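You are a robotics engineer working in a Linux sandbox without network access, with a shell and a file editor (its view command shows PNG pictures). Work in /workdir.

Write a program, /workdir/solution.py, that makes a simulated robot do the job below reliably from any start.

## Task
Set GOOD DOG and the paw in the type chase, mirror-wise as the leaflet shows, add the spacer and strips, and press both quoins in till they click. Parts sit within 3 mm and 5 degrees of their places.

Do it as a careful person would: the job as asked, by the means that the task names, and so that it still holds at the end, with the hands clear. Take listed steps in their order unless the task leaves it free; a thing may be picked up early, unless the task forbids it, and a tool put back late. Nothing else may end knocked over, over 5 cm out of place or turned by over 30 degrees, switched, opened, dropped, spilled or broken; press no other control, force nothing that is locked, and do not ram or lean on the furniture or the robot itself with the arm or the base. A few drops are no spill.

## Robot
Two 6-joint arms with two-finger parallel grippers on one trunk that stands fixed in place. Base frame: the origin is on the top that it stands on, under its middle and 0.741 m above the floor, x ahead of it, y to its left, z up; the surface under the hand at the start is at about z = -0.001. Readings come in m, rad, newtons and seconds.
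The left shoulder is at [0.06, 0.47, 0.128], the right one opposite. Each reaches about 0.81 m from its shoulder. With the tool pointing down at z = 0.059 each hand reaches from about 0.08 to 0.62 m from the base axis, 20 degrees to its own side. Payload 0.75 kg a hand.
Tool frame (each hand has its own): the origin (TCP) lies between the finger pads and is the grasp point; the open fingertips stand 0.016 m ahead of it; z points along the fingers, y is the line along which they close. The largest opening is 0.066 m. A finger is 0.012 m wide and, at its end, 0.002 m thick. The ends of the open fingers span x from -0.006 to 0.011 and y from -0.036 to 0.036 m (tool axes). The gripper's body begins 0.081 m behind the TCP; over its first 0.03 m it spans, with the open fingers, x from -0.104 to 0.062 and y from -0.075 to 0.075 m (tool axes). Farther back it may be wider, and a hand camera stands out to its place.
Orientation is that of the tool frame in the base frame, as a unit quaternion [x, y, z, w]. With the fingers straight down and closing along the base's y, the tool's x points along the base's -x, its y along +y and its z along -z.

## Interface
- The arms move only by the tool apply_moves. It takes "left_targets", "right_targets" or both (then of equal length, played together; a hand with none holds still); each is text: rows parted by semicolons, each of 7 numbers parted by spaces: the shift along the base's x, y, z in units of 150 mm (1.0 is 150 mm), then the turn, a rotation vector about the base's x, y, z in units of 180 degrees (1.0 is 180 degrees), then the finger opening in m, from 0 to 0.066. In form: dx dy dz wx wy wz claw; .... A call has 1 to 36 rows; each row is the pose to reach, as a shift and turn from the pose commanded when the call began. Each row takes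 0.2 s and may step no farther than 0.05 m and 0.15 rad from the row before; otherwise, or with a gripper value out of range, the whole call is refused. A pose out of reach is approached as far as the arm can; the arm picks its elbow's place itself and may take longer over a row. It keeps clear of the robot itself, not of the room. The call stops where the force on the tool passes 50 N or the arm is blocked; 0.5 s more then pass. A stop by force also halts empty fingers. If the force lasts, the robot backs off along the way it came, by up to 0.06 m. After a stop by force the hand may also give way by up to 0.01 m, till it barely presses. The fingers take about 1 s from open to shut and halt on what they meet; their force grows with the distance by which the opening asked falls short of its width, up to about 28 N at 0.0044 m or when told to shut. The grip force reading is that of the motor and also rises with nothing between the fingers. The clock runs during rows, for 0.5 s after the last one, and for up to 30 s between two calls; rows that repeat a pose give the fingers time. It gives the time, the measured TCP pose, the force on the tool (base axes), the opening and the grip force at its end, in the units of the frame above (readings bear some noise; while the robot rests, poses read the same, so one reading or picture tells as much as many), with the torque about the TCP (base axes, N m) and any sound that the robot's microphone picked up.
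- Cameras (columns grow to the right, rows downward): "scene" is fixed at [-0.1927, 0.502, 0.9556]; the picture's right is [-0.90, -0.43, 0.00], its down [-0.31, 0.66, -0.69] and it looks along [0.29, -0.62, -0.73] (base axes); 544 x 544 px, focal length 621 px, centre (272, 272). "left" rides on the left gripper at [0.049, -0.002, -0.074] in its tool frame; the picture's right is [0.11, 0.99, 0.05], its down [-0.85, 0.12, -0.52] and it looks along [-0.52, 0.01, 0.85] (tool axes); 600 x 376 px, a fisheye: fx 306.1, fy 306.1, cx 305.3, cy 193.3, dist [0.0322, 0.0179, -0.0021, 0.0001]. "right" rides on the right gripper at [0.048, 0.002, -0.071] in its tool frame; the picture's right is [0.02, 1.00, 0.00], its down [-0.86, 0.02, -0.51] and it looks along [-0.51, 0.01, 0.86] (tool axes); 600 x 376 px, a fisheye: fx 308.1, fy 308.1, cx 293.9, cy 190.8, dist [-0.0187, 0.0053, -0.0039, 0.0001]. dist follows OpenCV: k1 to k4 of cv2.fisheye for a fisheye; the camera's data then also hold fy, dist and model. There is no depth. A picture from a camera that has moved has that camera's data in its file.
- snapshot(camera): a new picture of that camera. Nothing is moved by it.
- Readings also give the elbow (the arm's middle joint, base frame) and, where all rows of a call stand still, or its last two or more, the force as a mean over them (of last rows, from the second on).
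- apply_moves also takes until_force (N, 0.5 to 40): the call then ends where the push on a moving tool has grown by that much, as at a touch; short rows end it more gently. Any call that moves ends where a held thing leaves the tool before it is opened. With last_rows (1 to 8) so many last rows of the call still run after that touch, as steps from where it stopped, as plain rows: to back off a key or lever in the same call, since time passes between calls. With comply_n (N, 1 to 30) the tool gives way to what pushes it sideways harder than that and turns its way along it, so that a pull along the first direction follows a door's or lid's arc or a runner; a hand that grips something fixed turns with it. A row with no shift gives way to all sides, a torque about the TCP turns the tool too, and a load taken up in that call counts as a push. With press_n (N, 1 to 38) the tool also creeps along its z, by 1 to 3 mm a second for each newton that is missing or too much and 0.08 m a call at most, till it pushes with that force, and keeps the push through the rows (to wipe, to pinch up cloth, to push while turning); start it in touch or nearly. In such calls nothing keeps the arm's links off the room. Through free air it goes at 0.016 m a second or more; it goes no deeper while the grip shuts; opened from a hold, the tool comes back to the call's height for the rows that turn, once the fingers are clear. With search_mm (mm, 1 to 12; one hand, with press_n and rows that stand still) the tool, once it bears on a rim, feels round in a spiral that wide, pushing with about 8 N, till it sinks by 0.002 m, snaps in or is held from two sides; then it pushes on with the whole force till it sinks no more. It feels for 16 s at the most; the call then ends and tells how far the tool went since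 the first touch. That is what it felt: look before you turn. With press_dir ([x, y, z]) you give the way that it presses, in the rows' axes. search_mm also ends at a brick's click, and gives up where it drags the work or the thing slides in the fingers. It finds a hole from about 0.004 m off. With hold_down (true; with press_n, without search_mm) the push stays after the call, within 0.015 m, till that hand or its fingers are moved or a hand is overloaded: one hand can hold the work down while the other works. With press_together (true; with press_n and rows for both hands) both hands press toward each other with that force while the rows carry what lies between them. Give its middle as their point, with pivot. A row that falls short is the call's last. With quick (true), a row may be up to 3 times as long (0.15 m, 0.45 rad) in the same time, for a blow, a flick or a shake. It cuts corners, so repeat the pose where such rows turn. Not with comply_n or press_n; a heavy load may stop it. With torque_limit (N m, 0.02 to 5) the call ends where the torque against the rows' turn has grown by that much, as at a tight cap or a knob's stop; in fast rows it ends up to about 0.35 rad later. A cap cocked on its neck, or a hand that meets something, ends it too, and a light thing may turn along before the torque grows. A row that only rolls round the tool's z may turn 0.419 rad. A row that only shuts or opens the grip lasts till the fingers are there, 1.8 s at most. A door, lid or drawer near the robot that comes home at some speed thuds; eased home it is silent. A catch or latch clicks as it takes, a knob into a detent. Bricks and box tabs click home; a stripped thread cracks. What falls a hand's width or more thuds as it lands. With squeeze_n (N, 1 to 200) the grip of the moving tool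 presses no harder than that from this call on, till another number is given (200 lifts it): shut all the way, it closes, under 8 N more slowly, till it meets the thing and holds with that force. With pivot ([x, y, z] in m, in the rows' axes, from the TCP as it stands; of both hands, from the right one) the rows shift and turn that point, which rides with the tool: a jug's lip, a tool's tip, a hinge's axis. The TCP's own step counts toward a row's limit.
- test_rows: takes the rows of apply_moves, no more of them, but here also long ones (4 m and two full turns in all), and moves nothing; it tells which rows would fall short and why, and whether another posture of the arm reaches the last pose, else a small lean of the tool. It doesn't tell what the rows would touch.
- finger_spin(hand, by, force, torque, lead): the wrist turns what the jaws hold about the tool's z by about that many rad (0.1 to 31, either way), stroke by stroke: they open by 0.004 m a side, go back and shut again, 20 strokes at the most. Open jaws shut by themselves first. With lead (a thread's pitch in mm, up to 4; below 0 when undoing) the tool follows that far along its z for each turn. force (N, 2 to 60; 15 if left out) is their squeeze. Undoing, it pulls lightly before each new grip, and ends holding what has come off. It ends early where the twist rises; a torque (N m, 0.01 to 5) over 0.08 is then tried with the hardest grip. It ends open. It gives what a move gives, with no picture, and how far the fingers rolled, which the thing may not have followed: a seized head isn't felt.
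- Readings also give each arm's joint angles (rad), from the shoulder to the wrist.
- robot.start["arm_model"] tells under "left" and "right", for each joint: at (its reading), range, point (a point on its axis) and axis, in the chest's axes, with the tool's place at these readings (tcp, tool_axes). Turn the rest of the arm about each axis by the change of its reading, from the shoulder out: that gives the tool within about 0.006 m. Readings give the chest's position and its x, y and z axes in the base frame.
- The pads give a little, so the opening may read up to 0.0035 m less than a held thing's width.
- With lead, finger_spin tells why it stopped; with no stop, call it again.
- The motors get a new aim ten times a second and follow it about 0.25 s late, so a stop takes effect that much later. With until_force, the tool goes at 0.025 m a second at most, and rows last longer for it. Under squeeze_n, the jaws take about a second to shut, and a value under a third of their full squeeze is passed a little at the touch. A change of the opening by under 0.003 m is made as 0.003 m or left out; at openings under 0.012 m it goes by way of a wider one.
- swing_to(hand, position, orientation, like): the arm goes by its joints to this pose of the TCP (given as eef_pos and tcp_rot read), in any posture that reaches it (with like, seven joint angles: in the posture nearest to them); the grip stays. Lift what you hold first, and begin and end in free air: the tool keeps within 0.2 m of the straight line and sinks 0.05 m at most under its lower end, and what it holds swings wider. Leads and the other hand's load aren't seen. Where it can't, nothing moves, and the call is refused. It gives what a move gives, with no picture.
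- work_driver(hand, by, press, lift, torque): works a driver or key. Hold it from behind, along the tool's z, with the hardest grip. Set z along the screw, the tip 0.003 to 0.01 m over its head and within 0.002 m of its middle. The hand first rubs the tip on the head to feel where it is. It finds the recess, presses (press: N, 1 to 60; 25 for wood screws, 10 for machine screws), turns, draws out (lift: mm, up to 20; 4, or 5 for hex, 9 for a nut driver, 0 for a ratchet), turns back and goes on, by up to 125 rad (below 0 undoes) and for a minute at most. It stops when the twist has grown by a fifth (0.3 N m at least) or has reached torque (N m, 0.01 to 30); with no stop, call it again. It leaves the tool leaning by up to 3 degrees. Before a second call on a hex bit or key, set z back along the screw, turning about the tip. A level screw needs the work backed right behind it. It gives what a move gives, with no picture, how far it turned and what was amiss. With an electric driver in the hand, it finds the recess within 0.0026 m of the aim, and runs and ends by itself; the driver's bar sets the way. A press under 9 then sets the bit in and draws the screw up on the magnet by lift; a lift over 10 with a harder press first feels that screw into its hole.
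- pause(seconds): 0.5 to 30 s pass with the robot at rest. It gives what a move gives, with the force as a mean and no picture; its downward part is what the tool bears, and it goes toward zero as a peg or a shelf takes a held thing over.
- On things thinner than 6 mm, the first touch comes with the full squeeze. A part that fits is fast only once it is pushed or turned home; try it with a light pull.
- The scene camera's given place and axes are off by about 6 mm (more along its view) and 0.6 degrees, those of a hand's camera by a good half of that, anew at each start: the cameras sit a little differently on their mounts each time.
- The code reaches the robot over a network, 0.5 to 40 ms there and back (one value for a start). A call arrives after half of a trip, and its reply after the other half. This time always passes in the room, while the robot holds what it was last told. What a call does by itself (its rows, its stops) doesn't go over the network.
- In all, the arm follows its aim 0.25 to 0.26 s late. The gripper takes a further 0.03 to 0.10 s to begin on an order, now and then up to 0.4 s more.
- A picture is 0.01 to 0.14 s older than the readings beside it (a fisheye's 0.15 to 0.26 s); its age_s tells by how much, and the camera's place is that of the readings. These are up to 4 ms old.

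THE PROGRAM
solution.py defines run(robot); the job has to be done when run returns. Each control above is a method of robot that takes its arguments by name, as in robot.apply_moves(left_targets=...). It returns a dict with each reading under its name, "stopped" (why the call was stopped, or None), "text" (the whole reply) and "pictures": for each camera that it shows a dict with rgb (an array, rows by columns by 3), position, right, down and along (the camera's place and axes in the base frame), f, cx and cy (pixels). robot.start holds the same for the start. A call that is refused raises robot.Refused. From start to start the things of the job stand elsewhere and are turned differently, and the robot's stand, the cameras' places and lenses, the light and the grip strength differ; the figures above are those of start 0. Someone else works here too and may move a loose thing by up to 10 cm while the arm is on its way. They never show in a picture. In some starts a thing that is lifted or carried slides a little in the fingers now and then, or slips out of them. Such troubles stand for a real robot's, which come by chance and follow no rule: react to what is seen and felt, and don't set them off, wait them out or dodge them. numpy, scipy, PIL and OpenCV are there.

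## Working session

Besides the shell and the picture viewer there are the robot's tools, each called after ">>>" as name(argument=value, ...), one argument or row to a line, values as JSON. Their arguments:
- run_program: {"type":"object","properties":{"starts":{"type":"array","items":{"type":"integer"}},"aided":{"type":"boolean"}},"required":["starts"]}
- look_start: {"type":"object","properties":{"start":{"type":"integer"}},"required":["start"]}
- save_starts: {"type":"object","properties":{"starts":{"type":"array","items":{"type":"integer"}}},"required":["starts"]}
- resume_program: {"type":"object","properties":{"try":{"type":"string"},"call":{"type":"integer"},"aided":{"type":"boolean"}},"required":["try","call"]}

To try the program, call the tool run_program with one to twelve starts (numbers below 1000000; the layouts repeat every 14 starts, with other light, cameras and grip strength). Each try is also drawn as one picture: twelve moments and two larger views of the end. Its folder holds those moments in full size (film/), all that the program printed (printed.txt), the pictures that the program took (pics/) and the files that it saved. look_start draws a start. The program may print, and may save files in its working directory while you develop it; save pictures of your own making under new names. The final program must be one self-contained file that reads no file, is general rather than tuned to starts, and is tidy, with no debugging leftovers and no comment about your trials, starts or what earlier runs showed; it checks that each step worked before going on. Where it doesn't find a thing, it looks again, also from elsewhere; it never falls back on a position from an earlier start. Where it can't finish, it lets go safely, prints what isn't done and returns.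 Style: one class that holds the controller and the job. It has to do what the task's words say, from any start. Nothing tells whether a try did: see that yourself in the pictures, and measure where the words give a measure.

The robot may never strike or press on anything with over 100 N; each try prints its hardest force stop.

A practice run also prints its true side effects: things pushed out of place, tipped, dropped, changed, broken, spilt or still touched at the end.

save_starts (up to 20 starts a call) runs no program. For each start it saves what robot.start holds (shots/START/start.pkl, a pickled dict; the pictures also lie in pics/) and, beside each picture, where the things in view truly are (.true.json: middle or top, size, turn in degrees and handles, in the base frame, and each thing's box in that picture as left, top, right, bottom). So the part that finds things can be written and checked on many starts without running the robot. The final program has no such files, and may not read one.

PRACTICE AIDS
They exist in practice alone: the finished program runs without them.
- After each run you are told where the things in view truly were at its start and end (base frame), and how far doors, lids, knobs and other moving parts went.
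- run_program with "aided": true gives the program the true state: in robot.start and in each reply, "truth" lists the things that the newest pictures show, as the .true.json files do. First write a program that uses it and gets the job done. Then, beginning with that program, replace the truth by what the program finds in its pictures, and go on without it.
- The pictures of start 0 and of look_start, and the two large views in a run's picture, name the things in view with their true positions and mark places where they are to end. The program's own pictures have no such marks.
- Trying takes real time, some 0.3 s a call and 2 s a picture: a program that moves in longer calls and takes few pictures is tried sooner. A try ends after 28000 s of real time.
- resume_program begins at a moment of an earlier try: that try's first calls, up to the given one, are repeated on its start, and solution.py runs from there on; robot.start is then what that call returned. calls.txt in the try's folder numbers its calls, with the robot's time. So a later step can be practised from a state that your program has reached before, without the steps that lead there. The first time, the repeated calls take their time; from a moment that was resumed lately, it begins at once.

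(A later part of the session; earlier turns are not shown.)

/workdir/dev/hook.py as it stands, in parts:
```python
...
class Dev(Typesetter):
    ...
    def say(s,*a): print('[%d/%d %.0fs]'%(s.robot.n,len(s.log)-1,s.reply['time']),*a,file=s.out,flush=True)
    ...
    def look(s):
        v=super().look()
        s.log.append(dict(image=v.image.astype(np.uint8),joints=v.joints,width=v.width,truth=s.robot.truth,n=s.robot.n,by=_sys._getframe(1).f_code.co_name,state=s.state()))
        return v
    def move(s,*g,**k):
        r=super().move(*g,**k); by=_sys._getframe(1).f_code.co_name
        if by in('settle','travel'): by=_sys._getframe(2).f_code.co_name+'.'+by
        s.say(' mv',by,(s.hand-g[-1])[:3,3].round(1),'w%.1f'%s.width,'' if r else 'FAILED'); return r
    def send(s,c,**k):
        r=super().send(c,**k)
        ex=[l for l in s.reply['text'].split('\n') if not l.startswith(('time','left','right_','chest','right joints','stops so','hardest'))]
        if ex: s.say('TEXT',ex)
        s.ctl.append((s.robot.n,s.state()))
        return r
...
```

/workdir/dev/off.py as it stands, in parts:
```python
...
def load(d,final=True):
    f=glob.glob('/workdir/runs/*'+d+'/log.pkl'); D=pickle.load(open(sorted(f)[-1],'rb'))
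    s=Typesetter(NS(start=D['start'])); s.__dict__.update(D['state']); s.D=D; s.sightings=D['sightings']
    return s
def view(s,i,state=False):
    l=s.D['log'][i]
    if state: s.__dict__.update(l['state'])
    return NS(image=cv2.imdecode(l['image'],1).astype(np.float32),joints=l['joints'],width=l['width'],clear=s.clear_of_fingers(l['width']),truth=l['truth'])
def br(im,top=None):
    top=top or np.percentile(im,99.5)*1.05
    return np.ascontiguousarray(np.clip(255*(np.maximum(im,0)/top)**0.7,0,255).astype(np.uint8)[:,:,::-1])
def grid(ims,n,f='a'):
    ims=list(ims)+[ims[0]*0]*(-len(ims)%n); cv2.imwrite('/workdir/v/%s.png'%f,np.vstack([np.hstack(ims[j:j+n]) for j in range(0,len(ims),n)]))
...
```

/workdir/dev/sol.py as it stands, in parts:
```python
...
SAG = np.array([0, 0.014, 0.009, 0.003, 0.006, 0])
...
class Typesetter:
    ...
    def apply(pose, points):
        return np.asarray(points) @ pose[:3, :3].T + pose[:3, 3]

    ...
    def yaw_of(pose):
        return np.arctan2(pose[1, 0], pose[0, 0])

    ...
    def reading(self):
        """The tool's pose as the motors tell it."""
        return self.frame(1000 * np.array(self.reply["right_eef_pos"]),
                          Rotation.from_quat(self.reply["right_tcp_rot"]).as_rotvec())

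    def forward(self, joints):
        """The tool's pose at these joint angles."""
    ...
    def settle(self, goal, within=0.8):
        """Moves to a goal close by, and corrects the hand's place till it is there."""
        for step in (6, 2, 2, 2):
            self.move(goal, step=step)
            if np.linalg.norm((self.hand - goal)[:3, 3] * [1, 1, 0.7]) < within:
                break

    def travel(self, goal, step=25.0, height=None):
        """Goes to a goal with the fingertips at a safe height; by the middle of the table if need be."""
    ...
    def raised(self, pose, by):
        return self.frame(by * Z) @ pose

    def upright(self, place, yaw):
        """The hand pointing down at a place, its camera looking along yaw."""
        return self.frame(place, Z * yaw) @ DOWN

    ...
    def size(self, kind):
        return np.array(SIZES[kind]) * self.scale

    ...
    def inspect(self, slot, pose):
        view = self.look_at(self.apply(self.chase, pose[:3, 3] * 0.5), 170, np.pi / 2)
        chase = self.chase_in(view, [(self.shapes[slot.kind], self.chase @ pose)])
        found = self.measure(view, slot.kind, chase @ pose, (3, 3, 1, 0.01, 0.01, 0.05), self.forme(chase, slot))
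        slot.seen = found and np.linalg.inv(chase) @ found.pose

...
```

```bash
cd /workdir/dev; cat src/f_parts.py src/g_find.py src/h_survey.py
```

```text
    # ------------------------------------------------------------------ the parts' looks

    @staticmethod
    def sign(kind, x, y):
        """Where a block's face is raised, when it stands the right way round in the chase."""
        def oval(u, v, a, b):
            return (u / a) ** 2 + (v / b) ** 2 < 1

        if kind == "O":
            return oval(x, y, 11.2, 11.5) & ~oval(x, y, 6.5, 6.8)
        if kind == "G":
            ring = ~oval(x, y, 5.5, 6.8) & ~((x < 0) & (y > 1.2) & (y < 5.2))
            return oval(x, y, 10.3, 11.5) & (ring | (x < -0.5) & (y > -3) & (y <= 1.2))
        if kind == "D":
            bow = np.minimum(x - 1.5, 0)
            return oval(bow, y, 10.5, 11.2) & (x < 9.1) & ~(oval(bow, y, 6.0, 6.5) & (x < 4.6))
        u, v = abs(x) - 8.3, y - 2.3
        toes = oval(abs(x) - 3.2, y - 7.3, 2.1, 3.2) | oval(0.94 * u - 0.34 * v, 0.34 * u + 0.94 * v, 2.1, 3.2)
        return toes | oval(x, y + 3, 4.6, 4.8) | oval(abs(x) - 3.7, y + 5.5, 3.3, 3.2)

    def make_part(self, kind):
        """A part's edges and body; for a block also its sign's look from above, every 5 degrees."""
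        half = np.array(SIZES[kind]) / 2
        edges, stamps = [], []
        square = np.array([(-1, -1, 1), (1, -1, 1), (1, 1, 1), (-1, 1, 1)])
        levels = [half * (1, 1, -1), half]
        if "quoin" in kind:
            levels[:1] = levels[0] - TAPER[0] * (X + Y), levels[0] + TAPER[1] * Z
        rings = np.array(levels)[:, None] * square
        sides = np.cross(np.roll(rings, -1, 1)[:-1] - rings[:-1], rings[1:] - rings[:-1])
        faces = np.array([[-Z] * 4, *sides / np.linalg.norm(sides, axis=2, keepdims=True), [Z] * 4])
        for level, corner in product(range(len(levels)), range(4)):
            edges += self.pieces(rings[level, corner - 1], rings[level, corner], *faces[level:level + 2, corner - 1])
            if level:
                edges += self.pieces(*rings[level - 1:level + 1, corner], *faces[level, [corner - 1, corner]])
        if kind in TYPE:
            raised = self.sign(kind, *np.meshgrid(*[np.arange(-260, 261) / 20] * 2))
            for contour in cv2.findContours(np.uint8(raised), cv2.RETR_LIST, cv2.CHAIN_APPROX_NONE)[0]:
                corners = np.insert(cv2.approxPolyDP(contour, 3, True)[:, 0] / 20 - 13, 2, half[2], axis=1)
                for a, b in zip(corners, np.roll(corners, -1, 0)):
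                    out = np.cross(Z, b - a) / np.linalg.norm(b - a)
                    edges += self.pieces(a, b, out, out)
                    edges += self.pieces(a + RELIEF * Z, b + RELIEF * Z, 0.2 * Z - out, 0.2 * Z - out)
            x, y = np.meshgrid(*[np.arange(-48, 49) / 4] * 2)
            for yaw in np.radians(np.arange(0, 360, 5)):
                raised = self.sign(kind, x * np.cos(yaw) + y * np.sin(yaw), y * np.cos(yaw) - x * np.sin(yaw))
                stamps.append(self.normalised(-cv2.GaussianBlur(np.float32(raised), (0, 0), 3)[::4, ::4]))
        return Record(edges=np.array(edges), boxes=np.array([[rings[-2, 0], half]]), stamps=np.array(stamps))

    @staticmethod
    def normalised(patches):
        """The round middle of 25 x 25 patches, without their brightness and contrast."""
        values = patches[..., np.hypot(*np.mgrid[-12:13, -12:13]) < 13.2]
        values = values - values.mean(-1, keepdims=True)
        return values / (np.linalg.norm(values, axis=-1, keepdims=True) + 1e-6)

    def size(self, kind):
        return np.array(SIZES[kind]) * self.scale

    # ------------------------------------------------------------------ finding parts

    def read_signs(self, view, plane, half, kinds=TYPE):
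        """Guesses (kind, pose) of blocks whose faces lie in a square of a plane, from the signs' looks."""
        image, seen = self.plan_view(view, plane, half + 16 * self.scale, self.scale)
        shade = np.log(image[..., 0] + 5)
        radius = np.hypot(*np.mgrid[-16:17, -16:17])
        ring, rim = np.float32((radius > 6) & (radius < 10.5)), np.float32((radius > 11.8) & (radius < 14))
        darker = cv2.filter2D(shade, -1, rim / rim.sum() - ring / ring.sum())
        darker *= cv2.erode(np.uint8(seen), np.uint8(radius < 12.5))
        peaks = (darker > 0.08) & (darker == cv2.dilate(darker, np.ones((13, 13))))
        guesses = []
        for row, column in np.argwhere(peaks[16:-16, 16:-16]):
            patches = np.lib.stride_tricks.sliding_window_view(shade[row:row + 33, column:column + 33], (25, 25))
            likeness = self.normalised(patches) @ np.vstack([self.shapes[kind].stamps for kind in TYPE]).T
            down, across, which, turn = np.unravel_index(likeness.argmax(), (9, 9, len(TYPE), 72))
            if likeness.max() > 0.68 and TYPE[which] in kinds:
                x, y = (np.array([column + across, row + down]) + 12 - len(shade) // 2) * self.scale
                depth = (SIZES["O"][2] + RELIEF) / 2 * self.scale
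                guesses.append((TYPE[which], plane @ self.frame((x, y, -depth), Z * np.radians(5 * turn))))
        return guesses

    def spot_bars(self, view, plane, half):
        """Guesses (kind, pose) of plain parts in a square of a level plane, from patches of colour."""
        pitch = 1.25
        image, seen = self.plan_view(view, plane, half, pitch)
        logs = np.log((cv2.GaussianBlur(image, (0, 0), 0.7) + 4) / (self.white + 4))
        eye = self.eye(view)[:3, 3]
        finder = cv2.MSER_create(delta=3, min_area=150, max_area=3000, max_variation=0.5)
        finder.setPass2Only(True)
        inner = cv2.erode(np.uint8(seen), np.ones((5, 5), np.uint8), borderValue=0)
        guesses = []
        for tint, kinds in (((-1, 0, 1), ["spacer"]), ((-1, 1.6, -0.6), ["long quoin"]),
                            ((1.5, -1.2, -0.8), ["short strip", "long strip", "short quoin"])):
            strength = np.uint8(np.clip(70 + 60 * logs @ tint, 1, 255) * seen)
            for region in finder.detectRegions(strength)[0]:
                if not inner[region[:, 1], region[:, 0]].all():
                    continue
                middle, sides, angle = cv2.minAreaRect(region)
                place = (np.array(middle) - len(image) // 2) * pitch
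                pose = plane @ self.frame((*place, 0), Z * np.radians(angle + 90 * (sides[0] < sides[1])))
                slant = self.apply(np.linalg.inv(pose), eye)
                for kind in kinds:
                    outline = self.size(kind)[:2] + self.size(kind)[2] * abs(slant[:2] / slant[2])
                    misfit = np.max(abs(np.sort(sides)[::-1] * pitch + 1 - outline) / (5 + 0.1 * outline))
                    if misfit < 1:
                        guesses.append((misfit, kind, pose))
        kept = []
        for _, kind, pose in sorted(guesses, key=lambda guess: guess[0]):
            if all(kind != other or self.apart(pose, place) > 8 for other, place in kept):
                kept.append((kind, pose))
        return [(kind, self.slid(pose, eye, plane[2, 3] - 10 + self.size(kind)[2] / 2)) for kind, pose in kept]

    @staticmethod
    def apart(a, b):
        return np.linalg.norm(a[:2, 3] - b[:2, 3])

    def slid(self, pose, eye, height):
        """The pose moved along its line of sight to a height."""
        ray = pose[:3, 3] - eye
        return self.frame(ray * (height - pose[2, 3]) / ray[2]) @ pose

    def colours(self, view, points):
        """The colours of those of the points that are in sight, with the chase's grey bed as white."""
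        pixels = self.project(self.apply(np.linalg.inv(self.eye(view)), points))
        return np.float32(self.sample(view.image, pixels) / self.white)[self.in_sight(view, pixels)]

    def coloured_like(self, view, kind, pose):
        """Whether the top of a part of this kind shows its colour at this pose."""
        x, y = np.mgrid[-0.42:0.43:0.07, -0.3:0.31:0.15].reshape(2, -1)
        points = np.stack([x, y * (1.45 if kind in TYPE else 1), 0 * x + 0.5], -1) * SIZES[kind]
        if kind in TYPE:
            near = [self.sign(kind, *(points + 1.5 * way).T[:2]) for way in (X, Y, -X, -Y)]
            points = points[~np.any(near, axis=0)]
        colours = self.colours(view, self.apply(pose, points * self.scale))
        if not len(colours):
            return False
        hue, saturation, _ = cv2.cvtColor(colours[None], cv2.COLOR_RGB2HSV)[0].T
        (first, last), (least, most) = COLOURS[kind]
        return np.mean(((hue - first) % 360 < last - first) & (saturation > least) & (saturation <= most)) > 0.6

    def measure(self, view, kind, guess, spread, solids=()):
        """Fits a part to the picture near a guess; gives None if it isn't there."""
        turns = np.radians((0, -30, -15, 15, 30, 45) if kind == "O" and spread[5] > 0.1 else (0,))
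        blurs = (2, 1.3, 0.9) if kind in TYPE else (4, 3, 2, 1.3, 0.9)
        fits = [self.fit(view, self.shapes[kind], guess @ self.frame(turn=Z * turn), spread, blurs, solids)
                for turn in turns]
        found = max(fits, key=lambda each: each.support)
        if found.support < 0.45 or not self.coloured_like(view, kind, found.pose):
            return None
        found.kind = kind
        found.distance = np.linalg.norm((found.pose - self.eye(view))[:3, 3])
        return found

    def detect(self, view, spot, half):
        """The parts that stand on the table in a square round a spot."""
        guesses = self.read_signs(view, self.frame((*spot[:2], self.table + self.size("O")[2] + RELIEF / 2)), half)
        guesses += self.spot_bars(view, self.frame((*spot[:2], self.table + 10)), half + 30)
        solids = [(self.chase_shape, self.chase)]
        found = [self.measure(view, kind, guess, (6, 6, 3, 0.01, 0.01, 0.2), solids)
                 for kind, guess in guesses if self.on_table(guess[:3, 3])]
        found = [each for each in found if each and each.support > 0.65 and each.share > 0.6]
        return [each for each in found if not any(
            other.support * other.count > each.support * each.count
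            and self.room(each.pose[None, :3, 3], [(self.shapes[other.kind], other.pose)]) < 4 for other in found)]

    def on_table(self, place):
        """Whether a place lies within reach, outside the chase and before the leaflet."""
        inside = abs(self.apply(np.linalg.inv(self.chase), place)[:2]) / self.scale < (HALF_X + WALL, HALF_Y + WALL)
        before = (self.leaflet[:3, 3] - place) @ self.leaflet[:3, 0] > 5
        return before and not inside.all() and np.linalg.norm((place - self.shoulder)[:2]) < 720

    def room(self, points, solids):
        """How far sideways the nearest of the points (last axis but one) is from solids that reach up to it."""
        least = np.full(points.shape[:-1], 99.0)
        for shape, pose in solids:
            for box in shape.boxes * self.scale:
                corners = self.apply(pose, list(product(*box.T)))
                middle, sides, angle = cv2.minAreaRect(np.float32(corners[:, :2]))
                axes = self.frame(turn=Z * np.radians(angle))[:2, :2]
                beyond = abs((points[..., :2] - middle) @ axes) - np.divide(sides, 2)
                low = points[..., 2] < corners[:, 2].max() + 1
                least = np.where(low, np.minimum(least, np.maximum(beyond[..., 0], beyond[..., 1])), least)
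        return least.min(-1)

    def survey(self, views):
        """Learns from the views of the chase what is white, where the leaflet stands and what lies near."""
        bed = self.apply(self.chase, [(x, y, 0) for x, y in product((-30, 0, 30), (-15, 0, 15))])
        self.white = np.median(np.vstack([self.colours(view, bed) for view in views]), axis=0)
        plane = self.frame((self.chase[0, 3] + 240, self.chase[1, 3] - 30, self.table))
        images, seen = map(np.array, zip(*(self.plan_view(view, plane, 160, 2) for view in views)))
        logs = np.log((images + 4) / (self.white + 4))
        known = seen.any(0)
        tint = (np.ptp(logs, axis=-1) * seen).sum(0)[known] / seen.sum(0)[known]
        y, x = 2.0 * np.argwhere(known).T - 160
        paper = np.where(tint < 0.6 * np.median(tint[x < -135]), 1.0, -0.6)
        lines = []
        for yaw in np.radians(np.arange(-20, 21)):
            ahead = x * np.cos(yaw) + y * np.sin(yaw)
            order = np.argsort(-ahead)
            gain = np.cumsum(paper[order])
            lines.append((gain.max(), yaw, ahead[order[gain.argmax()]]))
        _, yaw, ahead = max(lines)
        self.leaflet = plane @ self.frame(turn=Z * yaw) @ self.frame(ahead * X, LEAFLET_LEAN * Y)
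        for view in views:
            self.observe(view, self.eye(view)[:3, 3], 200)

    def observe(self, view, spot, half):
        """Brings the list of loose parts up to date with what a view shows in a square round a spot."""
        found = self.detect(view, spot, half)
        for part in found:
            twins = [each for each in self.loose if self.apart(each.pose, part.pose) < 12]
            if all(part.distance < each.distance + 20 or part.support > each.support for each in twins):
                self.forget(*twins)
                self.loose.append(part)
        return found

    def forget(self, *parts):
        self.loose = [each for each in self.loose if all(each is not part for part in parts)]

    def look_at(self, spot, distance, yaw=0.3):
        """Takes a picture of a spot from a distance, as near to straight above and along yaw as may be."""
        outward = (spot - self.shoulder) * (1, 1, 0)
        axis = np.cross(Z, outward) / np.linalg.norm(outward)
        ways = list(product(np.radians(np.arange(-180, 180, 20)), np.arange(-6, 7) / 10))
        poses = np.array([self.viewpoint(spot, distance, yaw + turn, lean * axis) for turn, lean in ways])
        costs = np.abs(ways) @ (1, 5) + np.maximum(0, 10 - self.clearance(poses))
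        if costs.min() < 25:
            self.travel(poses[costs.argmin()])
        return self.look()

    def search(self, wanted, near):
        """Looks over the table, from a spot outward and then once more from other sides, for kinds of parts."""
        for distance, yaw, shift in ((290, 0.3, 0), (220, 1.6, 50)):
            spots = [np.array((x, y + shift, self.table)) for x, y in SEARCH_SPOTS]
            spot = np.array((*near[:2], self.table))
            while True:
                kinds = [part.kind for part in self.loose]
                if all(kinds.count(kind) >= wanted.count(kind) for kind in wanted):
                    return True
                if spot is None:
                    break
                self.observe(self.look_at(spot, distance, yaw), spot, 200)
                spots.sort(key=lambda each: np.linalg.norm(each - spot) + np.linalg.norm(each - near))
                spot = spots.pop(0) if spots else None
        return False
```

```bash
cd /workdir/dev; cat src/i_plan.py src/j_job.py; cat hook.py build.py x2.py x3.py res.py off.py
```

```text
    # ------------------------------------------------------------------ planning a hold

    def finger_points(self, width):
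        """Points all over the ends of both fingers, in the hand's frame."""
        points = []
        for side, rise in product((-1, 1), range(0, 31, 2)):
            near, far, outer = self.finger_corners(width, side, rise)
            points += [near + a * (far - near) + b * (outer - near) for a, b in product((0, 0.5, 1), (0, 1))]
        return np.array(points)

    def girth(self, kind, grasp):
        """A part's width between the fingers; a grasp is the hand's pose in the part's frame."""
        return self.size(kind)[abs(grasp[:3, 1]).argmax()]

    def grasps(self, kind):
        """The ways to hold a part, and how awkward each is. A strip is held at its end, where the chase has room."""
        length, _, height = self.size(kind)
        if kind in TYPE:
            ways = product((0, 90, 180, 270), [0], [8.5])
        elif "quoin" in kind:
            ways = product((90, 270), [0], [7])
        elif "strip" in kind:
            ways = product((0, 180), [length / 2 - 6], [7])
        else:
            ways = product((0, 180), (0, 0.2 * length, 0.4 * length), [8])
        grasps, costs = [], []
        for (yaw, along, depth), tilt in product(ways, np.radians(np.arange(-42, 43, 6))):
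            place = along, 0, height / 2 - depth + 3 * abs(np.sin(tilt))
            grasps.append(self.frame(place, Z * np.radians(yaw)) @ self.frame(turn=Y * tilt) @ DOWN)
            costs.append(2 * abs(tilt) + 5 * tilt ** 2 + along / 30)
        return np.array(grasps), np.array(costs)

    def forme(self, chase=np.eye(4), but=None):
        """The chase and what is set in it, as solids."""
        parts = [(self.shapes[slot.kind], chase @ slot.seen) for slot in self.slots
                 if slot.seen is not None and slot is not but]
        return [(self.chase_shape, chase), *parts]

    def landing(self, slot, grasp):
        """The pose in the chase nearest to a slot at which a part and the fingers have room, and that room."""
        if "quoin" in slot.kind:
            return slot.pose, MARGIN
        fingers = self.apply(grasp, self.finger_points(self.girth(slot.kind, grasp) + 1))
        outline = self.shapes[slot.kind].edges[:, 0] * self.scale
        points = self.apply(slot.pose, np.vstack([fingers, outline[outline[:, 2] < outline[:, 2].min() + 1]]))
        shifts = np.array(list(product(np.arange(2.5, 16), -np.r_[2.5:14, 16:29:2], [0])))
        room = np.minimum(self.room(points[points[:, 2] < 27] + shifts[:, None], self.forme(but=slot)), MARGIN)
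        best = np.argmax(room - 0.03 * abs(shifts).sum(1))
        return self.frame(shifts[best]) @ slot.pose, room[best]

    def plan_hold(self, part, slot):
        """Chooses a grasp that suits both where a part lies and where it has to go."""
        grasps, costs = self.grasps(part.kind)
        others = [(self.shapes[each.kind], each.pose) for each in self.loose if each is not part]
        others = [solid for solid in others + self.forme(self.chase, slot) if self.apart(solid[1], part.pose) < 190]
        options = []
        for turn, spare in product(self.likenesses(part.kind), (14, 8)):
            hands = part.pose @ turn @ grasps
            openings = [min(self.girth(part.kind, grasp) + spare, OPEN) for grasp in grasps]
            fingers = {opening: self.finger_points(opening) for opening in set(openings)}
            room = self.room(np.array([self.apply(hand, fingers[each]) for hand, each in zip(hands, openings)]), others)
            clear = np.min([self.clearance(each) for each in (hands, self.raised(hands, 40), self.backed(hands))], 0)
            total = costs + 8 / spare + 0.3 * np.maximum(0, 10 - clear) + 1.5 * np.maximum(0, 3 - room)
            options += [Record(cost=cost, pose=part.pose @ turn, grasp=grasp, opening=opening)
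                        for cost, grasp, opening in zip(total, grasps, openings)]
        best = Record(cost=np.inf)
        for option in sorted(options, key=lambda each: each.cost)[:40]:
            if option.cost < best.cost:
                pose, room = self.landing(slot, option.grasp)
                hands = np.array([self.hand, option.pose @ option.grasp, self.chase @ pose @ option.grasp])
                option.cost += 3 * (MARGIN - room) + 0.3 * max(0, 10 - self.clearance(hands[2]))
                option.cost += abs(np.diff(self.joints_for(hands)[:, 5])) @ (0.3, 0.15)
                best = min(best, option, key=lambda each: each.cost)
        return best

    def likenesses(self, kind):
        """The turns that leave a part's look as it is."""
        count = 1 if kind in ("D", "G", "paw") else 2
        return self.frame(turn=np.outer(np.arange(count) * np.pi, Z))

    def backed(self, hand, by=40):
        """The hand drawn back along its fingers."""
        return hand @ self.frame(-by * Z)

    # ------------------------------------------------------------------ fetching a part

    def choose(self, kind, near):
        """A loose part of this kind: of those that look most like it, the nearest to a spot."""
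        if not self.search([kind], near):
            raise RuntimeError(f"no {kind} was found on the table")
        needed = sum(slot.kind == kind and slot.seen is None for slot in self.slots)
        best = sorted((part for part in self.loose if part.kind == kind), key=lambda part: -part.support)[:needed]
        return min(best, key=lambda part: np.linalg.norm(part.pose[:3, 3] - near))

    def approach(self, slot):
        """Brings the open hand over a part for the slot, looking again till the part is where it aims."""
        near, fresh = self.chase[:3, 3], None
        for _ in range(10):
            part = fresh or self.choose(slot.kind, near)
            hold = self.plan_hold(part, slot)
            above = self.backed(hold.pose @ hold.grasp)
            off = self.difference(self.hand, above)
            if fresh and np.linalg.norm(off[:3]) < 12 and np.linalg.norm(off[3:]) < 0.15:
                return part, hold
            self.opening = OPEN
            self.travel(above)
            near, view = part.pose[:3, 3], self.look()
            self.forget(part)
            found = [each for each in self.observe(view, near, 90) if self.apart(each.pose, part.pose) < 15]
            guess = next((each.pose for each in found if each.kind == part.kind), part.pose)
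            fresh = self.measure(view, part.kind, guess, (6, 6, 3, 0.01, 0.01, 0.1), self.forme(self.chase))
            if fresh and fresh.support > 0.6:
                self.forget(*found)
                self.loose.append(fresh)
            else:
                fresh = None
        raise RuntimeError(f"the {slot.kind} could not be made out from close by")

    def pick(self, slot):
        """Takes up a part for the slot; gives the grasp, or None if the fingers hold nothing."""
        part, hold = self.approach(slot)
        hand = hold.pose @ hold.grasp
        self.opening = hold.opening
        self.settle(self.backed(hand, 13), 1.2)
        self.settle(hand)
        self.grip(0)
        grasp = np.linalg.inv(hold.pose) @ self.hand
        grasp = grasp @ self.frame(np.linalg.inv(grasp)[1, 3] * Y)
        if self.holding(slot.kind, grasp):
            self.move(self.raised(hand, CARRY), step=12)
        if self.holding(slot.kind, grasp):
            self.forget(part)
            return grasp
        self.let_go(hold.opening)
        return None

    def holding(self, kind, grasp):
        return -5 < self.width - self.girth(kind, grasp) < 3

    def let_go(self, opening):
        self.grip(opening)
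        self.move(self.backed(self.hand, 25), step=8)

    # ------------------------------------------------------------------ setting a part

    def chase_in(self, view, solids=()):
        """The chase's pose as this view shows it."""
        spread = (1.5, 1.5, 1.0, 0.003, 0.003, 0.01)
        found = self.fit(view, self.chase_shape, self.chase, spread, solids=[*self.forme(self.chase)[1:], *solids])
        return found.pose if found.support > 0.4 else self.chase

    def lay(self, slot, grasp):
        """Carries the held part to the chase and sets it down by its slot; gives its pose there, or None."""
        pose, _ = self.landing(slot, grasp)
        over = self.raised(self.chase @ pose @ grasp, CARRY - BED)
        self.travel(over, step=20, height=over[2, 3] - 5)
        if not self.holding(slot.kind, grasp):
            return None
        view = self.look()
        held = self.fit(view, self.shapes[slot.kind], self.hand @ np.linalg.inv(grasp), (3, 3, 2, 0.04, 0.04, 0.05),
                        (6, 4, 3, 2, 1.3, 0.9))
        grasp = np.linalg.inv(held.pose) @ self.hand
        chase = self.chase_in(view, [(self.shapes[slot.kind], held.pose)])
        pose, _ = self.landing(slot, grasp)
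        hand = chase @ pose @ grasp
        self.settle(self.raised(hand, 26))
        self.move(self.raised(hand, 13), step=5)
        self.move(hand, step=5, free=False)
        self.let_go(self.girth(slot.kind, grasp) + 4)
        return pose

    def push(self, slot, pose, way):
        """Pushes a part along one of the chase's axes till it lies tight, with one finger of the leaning hand."""
        behind = pose[:3, 3] * (1, 1, 0) - way * (abs(way @ slot.pose[:3, :3]) @ self.size(slot.kind) / 2 + 4)
        leaning = (self.frame(turn=0.36 * np.cross(way, Z)) @ self.upright((0, 0, 0), np.arctan2(way[0], -way[1]))
                   @ self.frame(-OPEN / 2 * Y))
        for height in (7, WALL_TOP * self.scale + 2):
            start = self.frame(behind + height * Z) @ leaning
            if self.room(self.apply(start, self.finger_points(OPEN)), self.forme(but=slot)) > 2:
                break
        gap = (slot.pose - pose)[:3, 3] @ way
        self.opening = OPEN
        self.travel(self.chase @ self.raised(start, 29 - height), height=self.table + 47)
        self.settle(self.chase @ self.raised(start, 25 - height), 1.2)
        self.settle(self.chase @ start)
        self.move(self.chase @ self.frame((gap + 6) * way) @ start, step=3, free=False)
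        back = self.chase @ self.frame(gap * way) @ start
        self.move(back, self.raised(back, 30 - height), step=10)
        return self.frame(gap * way) @ pose

    def inspect(self, slot, pose):
        view = self.look_at(self.apply(self.chase, pose[:3, 3] * 0.5), 170, np.pi / 2)
        chase = self.chase_in(view, [(self.shapes[slot.kind], self.chase @ pose)])
        found = self.measure(view, slot.kind, chase @ pose, (3, 3, 1, 0.01, 0.01, 0.05), self.forme(chase, slot))
        slot.seen = found and np.linalg.inv(chase) @ found.pose

    def fill(self, slot):
        for _ in range(5):
            grasp = self.pick(slot)
            pose = None if grasp is None else self.lay(slot, grasp)
            if pose is None:
                continue
            if "quoin" not in slot.kind:
                ways = sorted((-X, Y), key=lambda way: (slot.pose - pose)[:3, 3] @ way)
                for way in ways + ways[:"strip" in slot.kind]:
                    pose = self.push(slot, pose, way)
            self.inspect(slot, pose)
            if slot.seen is not None:
                return
        raise RuntimeError(f"the {slot.kind} could not be set")

    def prepare(self):
        self.park_left_arm()
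        self.survey(self.find_chase())
        for kind, x, y, turn in FORME:
            place = np.array([x - HALF_X, y + HALF_Y, SIZES[kind][2] / 2]) * self.scale
            self.slots.append(Record(kind=kind, pose=self.frame(place, Z * np.radians(turn)), seen=None))
        self.search([slot.kind for slot in self.slots], np.array((200, -300, self.table)))
import pickle as _pk, copy as _cp, time as _tm, traceback as _tb, sys as _sys
np.set_printoptions(suppress=True,linewidth=200,precision=2)
def _d(e): return ' '.join('%.1f'%x for x in np.r_[e[:3],np.degrees(e[3:])])
class _Spy:
    def __init__(s,r): s._r=r; s.start=r.start; s.Refused=r.Refused; s.truth=r.start.get('truth'); s.n=0; s.calls=[]
    def __getattr__(s,k):
        def f(**a):
            o=getattr(s._r,k)(**a); s.n+=1
            if o.get('truth'): s.truth=o['truth']
            s.calls.append((s.n,k,a,{x:y for x,y in o.items() if x not in('pictures','truth')}))
            return o
        return f
class Dev(Typesetter):
    def __init__(s,r):
        s.log=[]; s.ctl=[]; s.out=open('trace.txt','w'); r=_Spy(r)
        if 'START0' in globals(): rep=r.start; r.start=START0; super().__init__(r); s.reply=rep; restore(s)
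        else: super().__init__(r)
    def say(s,*a): print('[%d/%d %.0fs]'%(s.robot.n,len(s.log)-1,s.reply['time']),*a,file=s.out,flush=True)
    def state(s): return _cp.deepcopy({k:v for k,v in s.__dict__.items() if k not in('robot','log','out','reply','chase_shape','shapes','sightings','ctl')})
    def look(s):
        v=super().look()
        s.log.append(dict(image=v.image.astype(np.uint8),joints=v.joints,width=v.width,truth=s.robot.truth,n=s.robot.n,by=_sys._getframe(1).f_code.co_name,state=s.state()))
        return v
    def move(s,*g,**k):
        r=super().move(*g,**k); by=_sys._getframe(1).f_code.co_name
        if by in('settle','travel'): by=_sys._getframe(2).f_code.co_name+'.'+by
        s.say(' mv',by,(s.hand-g[-1])[:3,3].round(1),'w%.1f'%s.width,'' if r else 'FAILED'); return r
    def send(s,c,**k):
        r=super().send(c,**k)
        ex=[l for l in s.reply['text'].split('\n') if not l.startswith(('time','left','right_','chest','right joints','stops so','hardest'))]
        if ex: s.say('TEXT',ex)
        s.ctl.append((s.robot.n,s.state()))
        return r
    def measure(s,v,kind,g,*a,**k):
        r=super().measure(v,kind,g,*a,**k); by=_sys._getframe(1).f_code.co_name
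        if by not in('<listcomp>','detect'): s.say('meas',by,kind,r and ('%.2f/%.2f'%(r.support,r.share),_d(s.difference(g,r.pose))))
        return r
    def plan_hold(s,p,slot):
        r=super().plan_hold(p,slot); h=r.pose@r.grasp
        s.say('plan',p.kind,p.pose[:3,3].round(),'cost %.1f tilt %.0f yaw %.0f clear %.0f'%(r.cost,np.degrees(np.arccos(min(1,-h[2,2]))),np.degrees(s.yaw_of(h@DOWN)),s.clearance(h))); return r
    def fill(s,slot):
        s.say('FILL',slot.kind); super().fill(slot); s.say('SET',slot.kind,_d(s.difference(slot.pose,slot.seen)))
    def dump(s):
        for l in s.log: l['image']=cv2.imencode('.png',l['image'])[1]
        _pk.dump(dict(log=s.log,start=s.robot.start,state=s.state(),sightings=s.sightings,calls=s.robot.calls,ctl=s.ctl),open('log.pkl','wb'))
def run(robot):
    s=Dev(robot); t=_tm.time(); c=_tm.process_time()
    try: main(s)
    except Exception: print(_tb.format_exc()[-900:])
    s.dump(); print('real %.0f cpu %.0f looks %d'%(_tm.time()-t,_tm.process_time()-c,len(s.log)))
import sys,glob,os
d=os.path.dirname(os.path.abspath(__file__))
s=''.join(open(f).read() for f in sorted(glob.glob(d+'/src/*.py'))).rstrip()+'\n'
open(d+'/sol.py','w').write(s)
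for f in sys.argv[1:]: s+='\n\n'+open(d+'/'+f).read()
open(d+'/../solution.py','w').write(s)
compile(s,'solution.py','exec')
def main(s):
    s.prepare()
    s.say(round(s.scale,4),s.calibration[15:19],[(p.kind,round(p.support,2)) for p in s.loose])
    for slot in s.slots: s.fill(slot)
def main(s):
    s.opening=0
    for slot,yaw in zip(s.slots[-2:],(np.pi/2,0)):
        top=s.upright(s.apply(s.chase,slot.seen[:3,3]+Z*11*s.scale),s.yaw_of(s.chase)+np.pi/2+yaw)
        s.travel(s.raised(top,15)); s.settle(s.raised(top,4)); s.move(s.raised(top,-1),step=2,free=False)
        s.look()
        for f in (5,10,16,22,28,34):
            s.send([s.command]*6,press_n=f); s.say(f,(s.hand-top)[:3,3],s.reply['right_contact_force'],[k for k in s.reply if not k.startswith(('left','right','chest'))])
        s.look()
        r=s.reading(); s.send([s.raised(s.command,k*10) for k in (1,2,3,4,4)]); s.say('up',(s.reading()-r)[:3,3],(s.reading()-s.command)[:3,3])
        s.command=s.forward(s.joints-SAG*s.load(s.joints)*1.8)
        s.inspect(slot,slot.seen)
# python3 res.py RUN CALL  -> writes st.py (embedded controller state); then build.py hook.py st.py xN.py and resume_program
from off import *
import base64
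s=load(sys.argv[1]); n=int(sys.argv[2])
st=[l for l in s.D['log'] if l['n']<=n][-1]['state']
c=s.D['calls'][n-1]
if 'ctl' in s.D: st.update([x for k,x in s.D['ctl'] if k<=n][-1])
else:
    m=[m for m in moves(s) if m.n<=n][-1]; st['command']=s.forward(m.J[-1]); st['droop']=np.zeros(6); st['opening']=66.
open('st.py','w').write('import base64\ndef restore(s): s.__dict__.update(_pk.loads(base64.b64decode(%r)))\n'%base64.b64encode(pickle.dumps(st)))
S=dict(s.D['start']); S['pictures']={'right':dict(S['pictures']['right'],rgb=None)}
open('st.py','a').write('START0=_pk.loads(base64.b64decode(%r)); START0["pictures"]["right"]["rgb"]=np.zeros((376,600,3))\n'%base64.b64encode(pickle.dumps(S)))
import pickle,glob,cv2,numpy as np,time,sys
from types import SimpleNamespace as NS
import sol
from sol import *
np.set_printoptions(suppress=True,linewidth=200,precision=2)
def load(d,final=True):
    f=glob.glob('/workdir/runs/*'+d+'/log.pkl'); D=pickle.load(open(sorted(f)[-1],'rb'))
    s=Typesetter(NS(start=D['start'])); s.__dict__.update(D['state']); s.D=D; s.sightings=D['sightings']
    return s
def view(s,i,state=False):
    l=s.D['log'][i]
    if state: s.__dict__.update(l['state'])
    return NS(image=cv2.imdecode(l['image'],1).astype(np.float32),joints=l['joints'],width=l['width'],clear=s.clear_of_fingers(l['width']),truth=l['truth'])
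def br(im,top=None):
    top=top or np.percentile(im,99.5)*1.05
    return np.ascontiguousarray(np.clip(255*(np.maximum(im,0)/top)**0.7,0,255).astype(np.uint8)[:,:,::-1])
def grid(ims,n,f='a'):
    ims=list(ims)+[ims[0]*0]*(-len(ims)%n); cv2.imwrite('/workdir/v/%s.png'%f,np.vstack([np.hstack(ims[j:j+n]) for j in range(0,len(ims),n)]))
def draw(s,v,im,shape,pose,col=(0,255,0),z=1):
    eye=s.eye(v); P=s.apply(pose,shape.edges[:,:2].mean(1)*s.scale); ok=~s.hidden(P,eye[:3,3],[(shape,pose)])
    for p in s.project(s.apply(np.linalg.inv(eye),P[ok])): cv2.circle(im,tuple(np.int32(((p+.5)*z-.5)*16)),12,col,-1,cv2.LINE_AA,4)
names=['008_start0','008_start4']+['009_start%d'%i for i in (2,3,7,9,101,109,111,114,116,123,131,136)]
K={'letter d':'D','letter o':'O','letter g':'G','paw':'paw','blue line':'spacer','short wood':'short strip','long wood':'long strip','short quoin':'short quoin','long quoin':'long quoin'}
def setwhite(s,V): s.white=np.ones(3); s.white=np.median(np.vstack([s.colours(v,s.apply(s.chase,[(x,y,0) for x in(-20,0,20) for y in (-10,0,10)])) for v in V[3:11]]),0)
def moves(s):
    s.reply=s.robot.start; cmd=Typesetter(NS(start=s.robot.start)).command; seq=[]; q0=s.joints
    for n,k,a,o in s.D['calls']:
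        if k!='apply_moves' or 'right_targets' not in a: continue
        rows=np.array([[float(x) for x in r.split()] for r in a['right_targets'].split(';')]); cs=[cmd]
        for r in rows:
            c=cmd.copy(); c[:3,3]+=r[:3]*150; c[:3,:3]=Rotation.from_rotvec(r[3:6]*np.pi).as_matrix()@cmd[:3,:3]; cs.append(c)
        s.reply=o; seq.append(NS(n=n,J=s.inverse(np.array(cs)),q0=q0,q=s.joints,f=np.array(o['right_contact_force']))); cmd=s.reading() if o['stopped'] else cs[-1]; q0=s.joints
    return seq
```

View /workdir/start0/pics/000_scene.png

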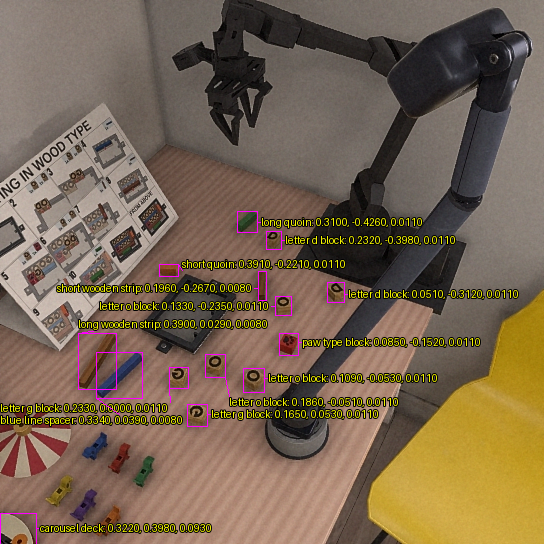

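```bash
cd /workdir; ls; ls runs | tail -30; ls runs/017*; cat runs/017*/trace.txt | head -40; cat runs/017*/printed.txt; cat runs/017*/calls.txt | tail -20 | cut -c1-300
```

```text
dev
pics
runs
shots
solution.py
start0
v
002_start1
003_start0
004_start0
005_start0
008_start0
008_start4
009_start101
009_start109
009_start111
009_start114
009_start116
009_start123
009_start131
009_start136
009_start2
009_start3
009_start7
009_start9
010_start0
010_start3
011_start0
012_start0
013_start0
014_start0
015_start0
016_start0
017_start0
calls.txt
film
film.png
log.pkl
pics
printed.txt
solution.py
trace.txt
[1/-1 956s]  mv main.travel [3.5 1.9 4.5] w0.0 
[2/-1 958s]  mv main.settle [2.1 1.6 3.2] w0.0 
[3/-1 960s]  mv main.settle [2.4 0.7 3.2] w0.0 
[4/-1 961s]  mv main.settle [2.3 0.4 2.8] w0.0 
[5/-1 963s]  mv main.settle [2.5 0.  1.7] w0.0 
[6/-1 965s]  mv main [2.5 1.6 1.8] w0.0 
[8/0 966s] 5 [2.65 1.57 0.84] [1.6, 1.1, 7.4] ['stopped', 'text', 'time', 'stops so far', 'truth', 'pictures']
[9/0 968s] 10 [3.22 1.79 1.02] [2.8, 2.1, 13.0] ['stopped', 'text', 'time', 'stops so far', 'truth', 'pictures']
[10/0 970s] 16 [3.44 2.05 0.91] [-0.2, -1.4, 17.9] ['stopped', 'text', 'time', 'stops so far', 'truth', 'pictures']
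[11/0 972s] 22 [3.47 2.04 0.9 ] [-2.5, -2.8, 22.0] ['stopped', 'text', 'time', 'stops so far', 'truth', 'pictures']
[12/0 973s] 28 [3.41 2.04 0.89] [-4.1, -4.0, 28.8] ['stopped', 'text', 'time', 'stops so far', 'truth', 'pictures']
[13/0 975s] 34 [3.27 2.87 0.89] [-5.2, -6.1, 34.9] ['stopped', 'text', 'time', 'stops so far', 'truth', 'pictures']
[15/1 977s] up [-4.6 -5.8 15. ] [ -0.57  -2.3  -20.68]
[16/1 979s]  mv look_at.travel [-2.6  0.5 -2.7] w0.0 
[17/2 979s] meas inspect short quoin ('0.98/1.00', '-0.0 0.4 0.1 -0.0 -0.0 -0.1')
Traceback (most recent call last):
  File "solution.py", line 1113, in run
    try: main(s)
         ~~~~^^^
  File "solution.py", line 1126, in main
    top=s.upright(s.apply(s.chase,slot.seen[:3,3]+Z*11*s.scale),s.yaw_of(s.chase)+np.pi/2+yaw)
                                  ~~~~~~~~~^^^^^^
TypeError: 'NoneType' object is not subscriptable

real 17 cpu 0 looks 3
576 949.2 s apply_moves
577 953.4 s apply_moves
578 953.4 s snapshot
579 956.0 s apply_moves
580 957.7 s apply_moves
581 959.6 s apply_moves
582 961.3 s apply_moves
583 962.9 s apply_moves
584 964.8 s apply_moves
585 964.8 s snapshot
586 966.5 s apply_moves
587 968.2 s apply_moves
588 969.9 s apply_moves
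589 971.6 s apply_moves
590 973.4 s apply_moves
591 975.1 s apply_moves
592 975.1 s snapshot
593 976.6 s apply_moves
594 978.9 s apply_moves
595 978.9 s snapshot
```

```bash
cd /workdir/dev; cat leaf.py; ls ../v; cat ../start0/pics/*.true.json 2>/dev/null | head -60; ls ../shots | head; ls ../shots/0/pics 2>/dev/null
```

```text
from cam import *
def view(c,uv,fov,n=(700,560),normal=(np.cos(.5),0,-np.sin(.5))):
    d=rays(c,[[599-uv[0],375-uv[1]]])[0]; nn=np.array(normal)
    r=np.cross(nn,[0,0,1]); r/=np.linalg.norm(r); dn=np.cross(nn,r)
    x,y=np.meshgrid(np.linspace(-1,1,n[0])*fov,np.linspace(-1,1,n[1])*fov*n[1]/n[0])
    P=np.array(c['position'])+d+x.reshape(-1,1)*r+y.reshape(-1,1)*dn
    m=proj(c,P).reshape(n[1],n[0],2).astype(np.float32)
    im=cv2.remap(c['rgb'],m,None,cv2.INTER_CUBIC)
    return np.clip(255*(im/170.)**0.7,0,255).astype(np.uint8)[:,:,::-1]
L=lambda k:load('../runs/003_start0/pics/%03d_right'%k)
a=view(L(21),(335,175),0.3); b=view(L(23),(315,165),0.3); c=view(L(16),(305,245),.33); d=view(L(16),(150,245),.28)
cv2.imwrite('../v/a.png',np.vstack([np.hstack([a,b]),np.hstack([c,d])]))
n=(500,400)
ims=[view(L(7),(315,95),.25,n),view(L(4),(325,95),.25,n),view(L(2),(345,115),.25,n),view(L(7),(180,215),.25,n),view(L(16),(305,115),.28,n),view(L(14),(320,115),.28,n)]
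cv2.imwrite('../v/b.png',np.vstack([np.hstack(ims[:3]),np.hstack(ims[3:])]))
a.png
b.png
r.png
sc0.png
sc1.png
0
1
10
100
101
102
103
104
105
106
000_left.json
000_left.png
000_left.true.json
000_right.json
000_right.png
000_right.true.json
000_scene.json
000_scene.png
000_scene.true.json
```

```bash
cd /workdir/dev; cat > t.py <<'E'
from off import *
s=load('017_start0')
for i in range(3):
    v=view(s,i)
    for t in v.truth:
        if 'quoin' in t['name'] or 'strip' in t['name'] or 'chase' in t['name']: print(i,t)
print(s.D['calls'][12][3]['text'])
ims=[cv2.resize(br(view(s,i).image),None,fx=1.6,fy=1.6,interpolation=cv2.INTER_CUBIC) for i in (1,2)]
grid(ims,1)
E
python3 t.py
```

```text
0 {'name': 'short wooden strip', 'centre': [0.306, -0.185, 0.014], 'size': [0.066, 0.014, 0.018], 'yaw': -3.0, 'tilt': 0, 'foot_top_z': [0.005, 0.023]}
0 {'name': 'long wooden strip', 'centre': [0.268, -0.132, 0.014], 'size': [0.116, 0.014, 0.018], 'yaw': -93.0, 'tilt': 0, 'foot_top_z': [0.005, 0.023]}
0 {'name': 'short quoin', 'centre': [0.305, -0.2, 0.018], 'size': [0.014, 0.035, 0.023], 'yaw': -93.0, 'tilt': 1, 'foot_top_z': [0.006, 0.03]}
0 {'name': 'long quoin', 'centre': [0.253, -0.127, 0.018], 'size': [0.056, 0.014, 0.023], 'yaw': -93.0, 'tilt': 0, 'foot_top_z': [0.007, 0.03]}
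1 {'name': 'short wooden strip', 'centre': [0.306, -0.185, 0.014], 'size': [0.066, 0.014, 0.018], 'yaw': -3.0, 'tilt': 0, 'foot_top_z': [0.005, 0.023]}
1 {'name': 'long wooden strip', 'centre': [0.268, -0.132, 0.014], 'size': [0.116, 0.014, 0.018], 'yaw': -93.0, 'tilt': 0, 'foot_top_z': [0.005, 0.023]}
1 {'name': 'short quoin', 'centre': [0.305, -0.199, 0.018], 'size': [0.014, 0.035, 0.023], 'yaw': -93.0, 'tilt': 4, 'foot_top_z': [0.005, 0.03]}
1 {'name': 'long quoin', 'centre': [0.253, -0.127, 0.018], 'size': [0.056, 0.014, 0.023], 'yaw': -93.0, 'tilt': 0, 'foot_top_z': [0.007, 0.03]}
2 {'name': 'short wooden strip', 'centre': [0.306, -0.185, 0.014], 'size': [0.066, 0.014, 0.018], 'yaw': -3.0, 'tilt': 0, 'foot_top_z': [0.005, 0.023]}
2 {'name': 'long wooden strip', 'centre': [0.268, -0.132, 0.014], 'size': [0.116, 0.014, 0.018], 'yaw': -93.0, 'tilt': 0, 'foot_top_z': [0.005, 0.023]}
2 {'name': 'short quoin', 'centre': [0.304, -0.201, 0.018], 'size': [0.014, 0.035, 0.023], 'yaw': -93.0, 'tilt': 0, 'foot_top_z': [0.007, 0.03]}
2 {'name': 'long quoin', 'centre': [0.253, -0.127, 0.018], 'size': [0.056, 0.014, 0.023], 'yaw': -93.0, 'tilt': 0, 'foot_top_z': [0.007, 0.03]}
time: 975.1
left_eef_pos: [0.395, 0.4697, 0.203]
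left_tcp_rot: [0.0, 1.0, 0.002, -0.006]
left_contact_force: [1.1, 1.0, 0.7]
left_mean force: [1.06, 0.11, 0.72]
left_ft_torque: [0.01, 0.08, 0.01]
left_width: 0.0659
left_grip_force: 0.1
left_joint angles: [0.003, -0.068, 0.0, 1.733, -0.003, 1.489, 0.002]
left_elbow: [0.0991, 0.4701, 0.431]
right_eef_pos: [0.3113, -0.1918, 0.0446]
right_tcp_rot: [-0.704, 0.708, -0.039, 0.016]
right_contact_force: [-5.2, -6.1, 34.9]
right_mean force: [-6.4, -6.13, 36.36]
right_ft_torque: [-0.41, 0.28, -0.16]
right_width: 0.0
right_grip_force: 20.0
right_joint angles: [0.88, 0.206, 0.0, 1.95, -0.101, 0.963, -0.628]
right_elbow: [0.136, -0.3779, 0.409]
right joints allow a turn about the tool's z of: [3.665, -2.443]
chest position: [0.0, -0.0001, 0.128]
chest axes: [[1.0, 0.0, 0.0004], [0.0, 1.0, -0.0002], [-0.0004, 0.0002, 1.0]]
stops so far: 1, the hardest at 50 N
```

View /workdir/v/a.png

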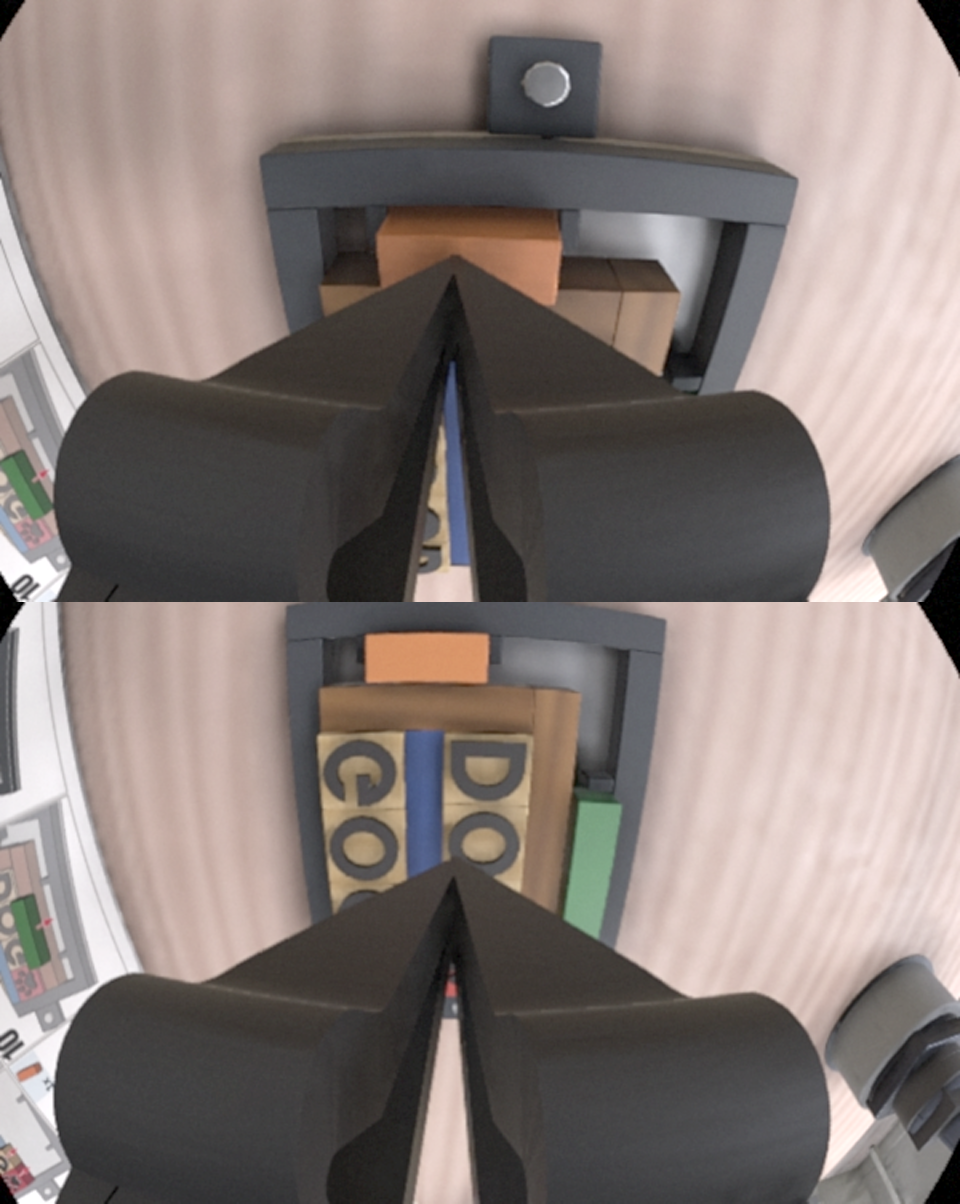

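```bash
cd /workdir/dev; cat > x3.py <<'E'
def tr(s,name): return [(t['centre'],t['tilt'],t['foot_top_z']) for t in s.robot.truth if name in t['name']]
def main(s):
    for slot,yaw in zip(s.slots[-2:],(np.pi/2,0)):
        slot.seen=slot.pose
        s.opening=s.size(slot.kind)[0]*0.55
        top=s.upright(s.apply(s.chase,slot.seen[:3,3]+Z*12*s.scale),s.yaw_of(s.chase)+np.pi/2+yaw)
        s.travel(s.raised(top,15)); s.settle(s.raised(top,10)); s.settle(s.raised(top,4)); s.move(s.raised(top,-1),step=2,free=False)
        s.look()
        for f in (5,10,16,22,28,34):
            s.send([s.command]*6,press_n=f); s.say(f,(s.hand-top)[:3,3],s.reply['right_contact_force'],[k for k in s.reply if not k.startswith(('left','right','chest'))])
            s.look(); s.say(tr(s,slot.kind))
        r=s.reading(); s.send([s.raised(s.command,k*10) for k in (1,2,3,4,4)]); s.say('up',(s.reading()-r)[:3,3],(s.reading()-s.command)[:3,3])
        s.command=s.forward(s.joints-SAG*s.load(s.joints)-s.droop)
        s.inspect(slot,slot.seen); s.say(tr(s,slot.kind))
E
python3 res.py 010_start0 578; python3 build.py hook.py st.py x3.py
```

```text
(no output)
```

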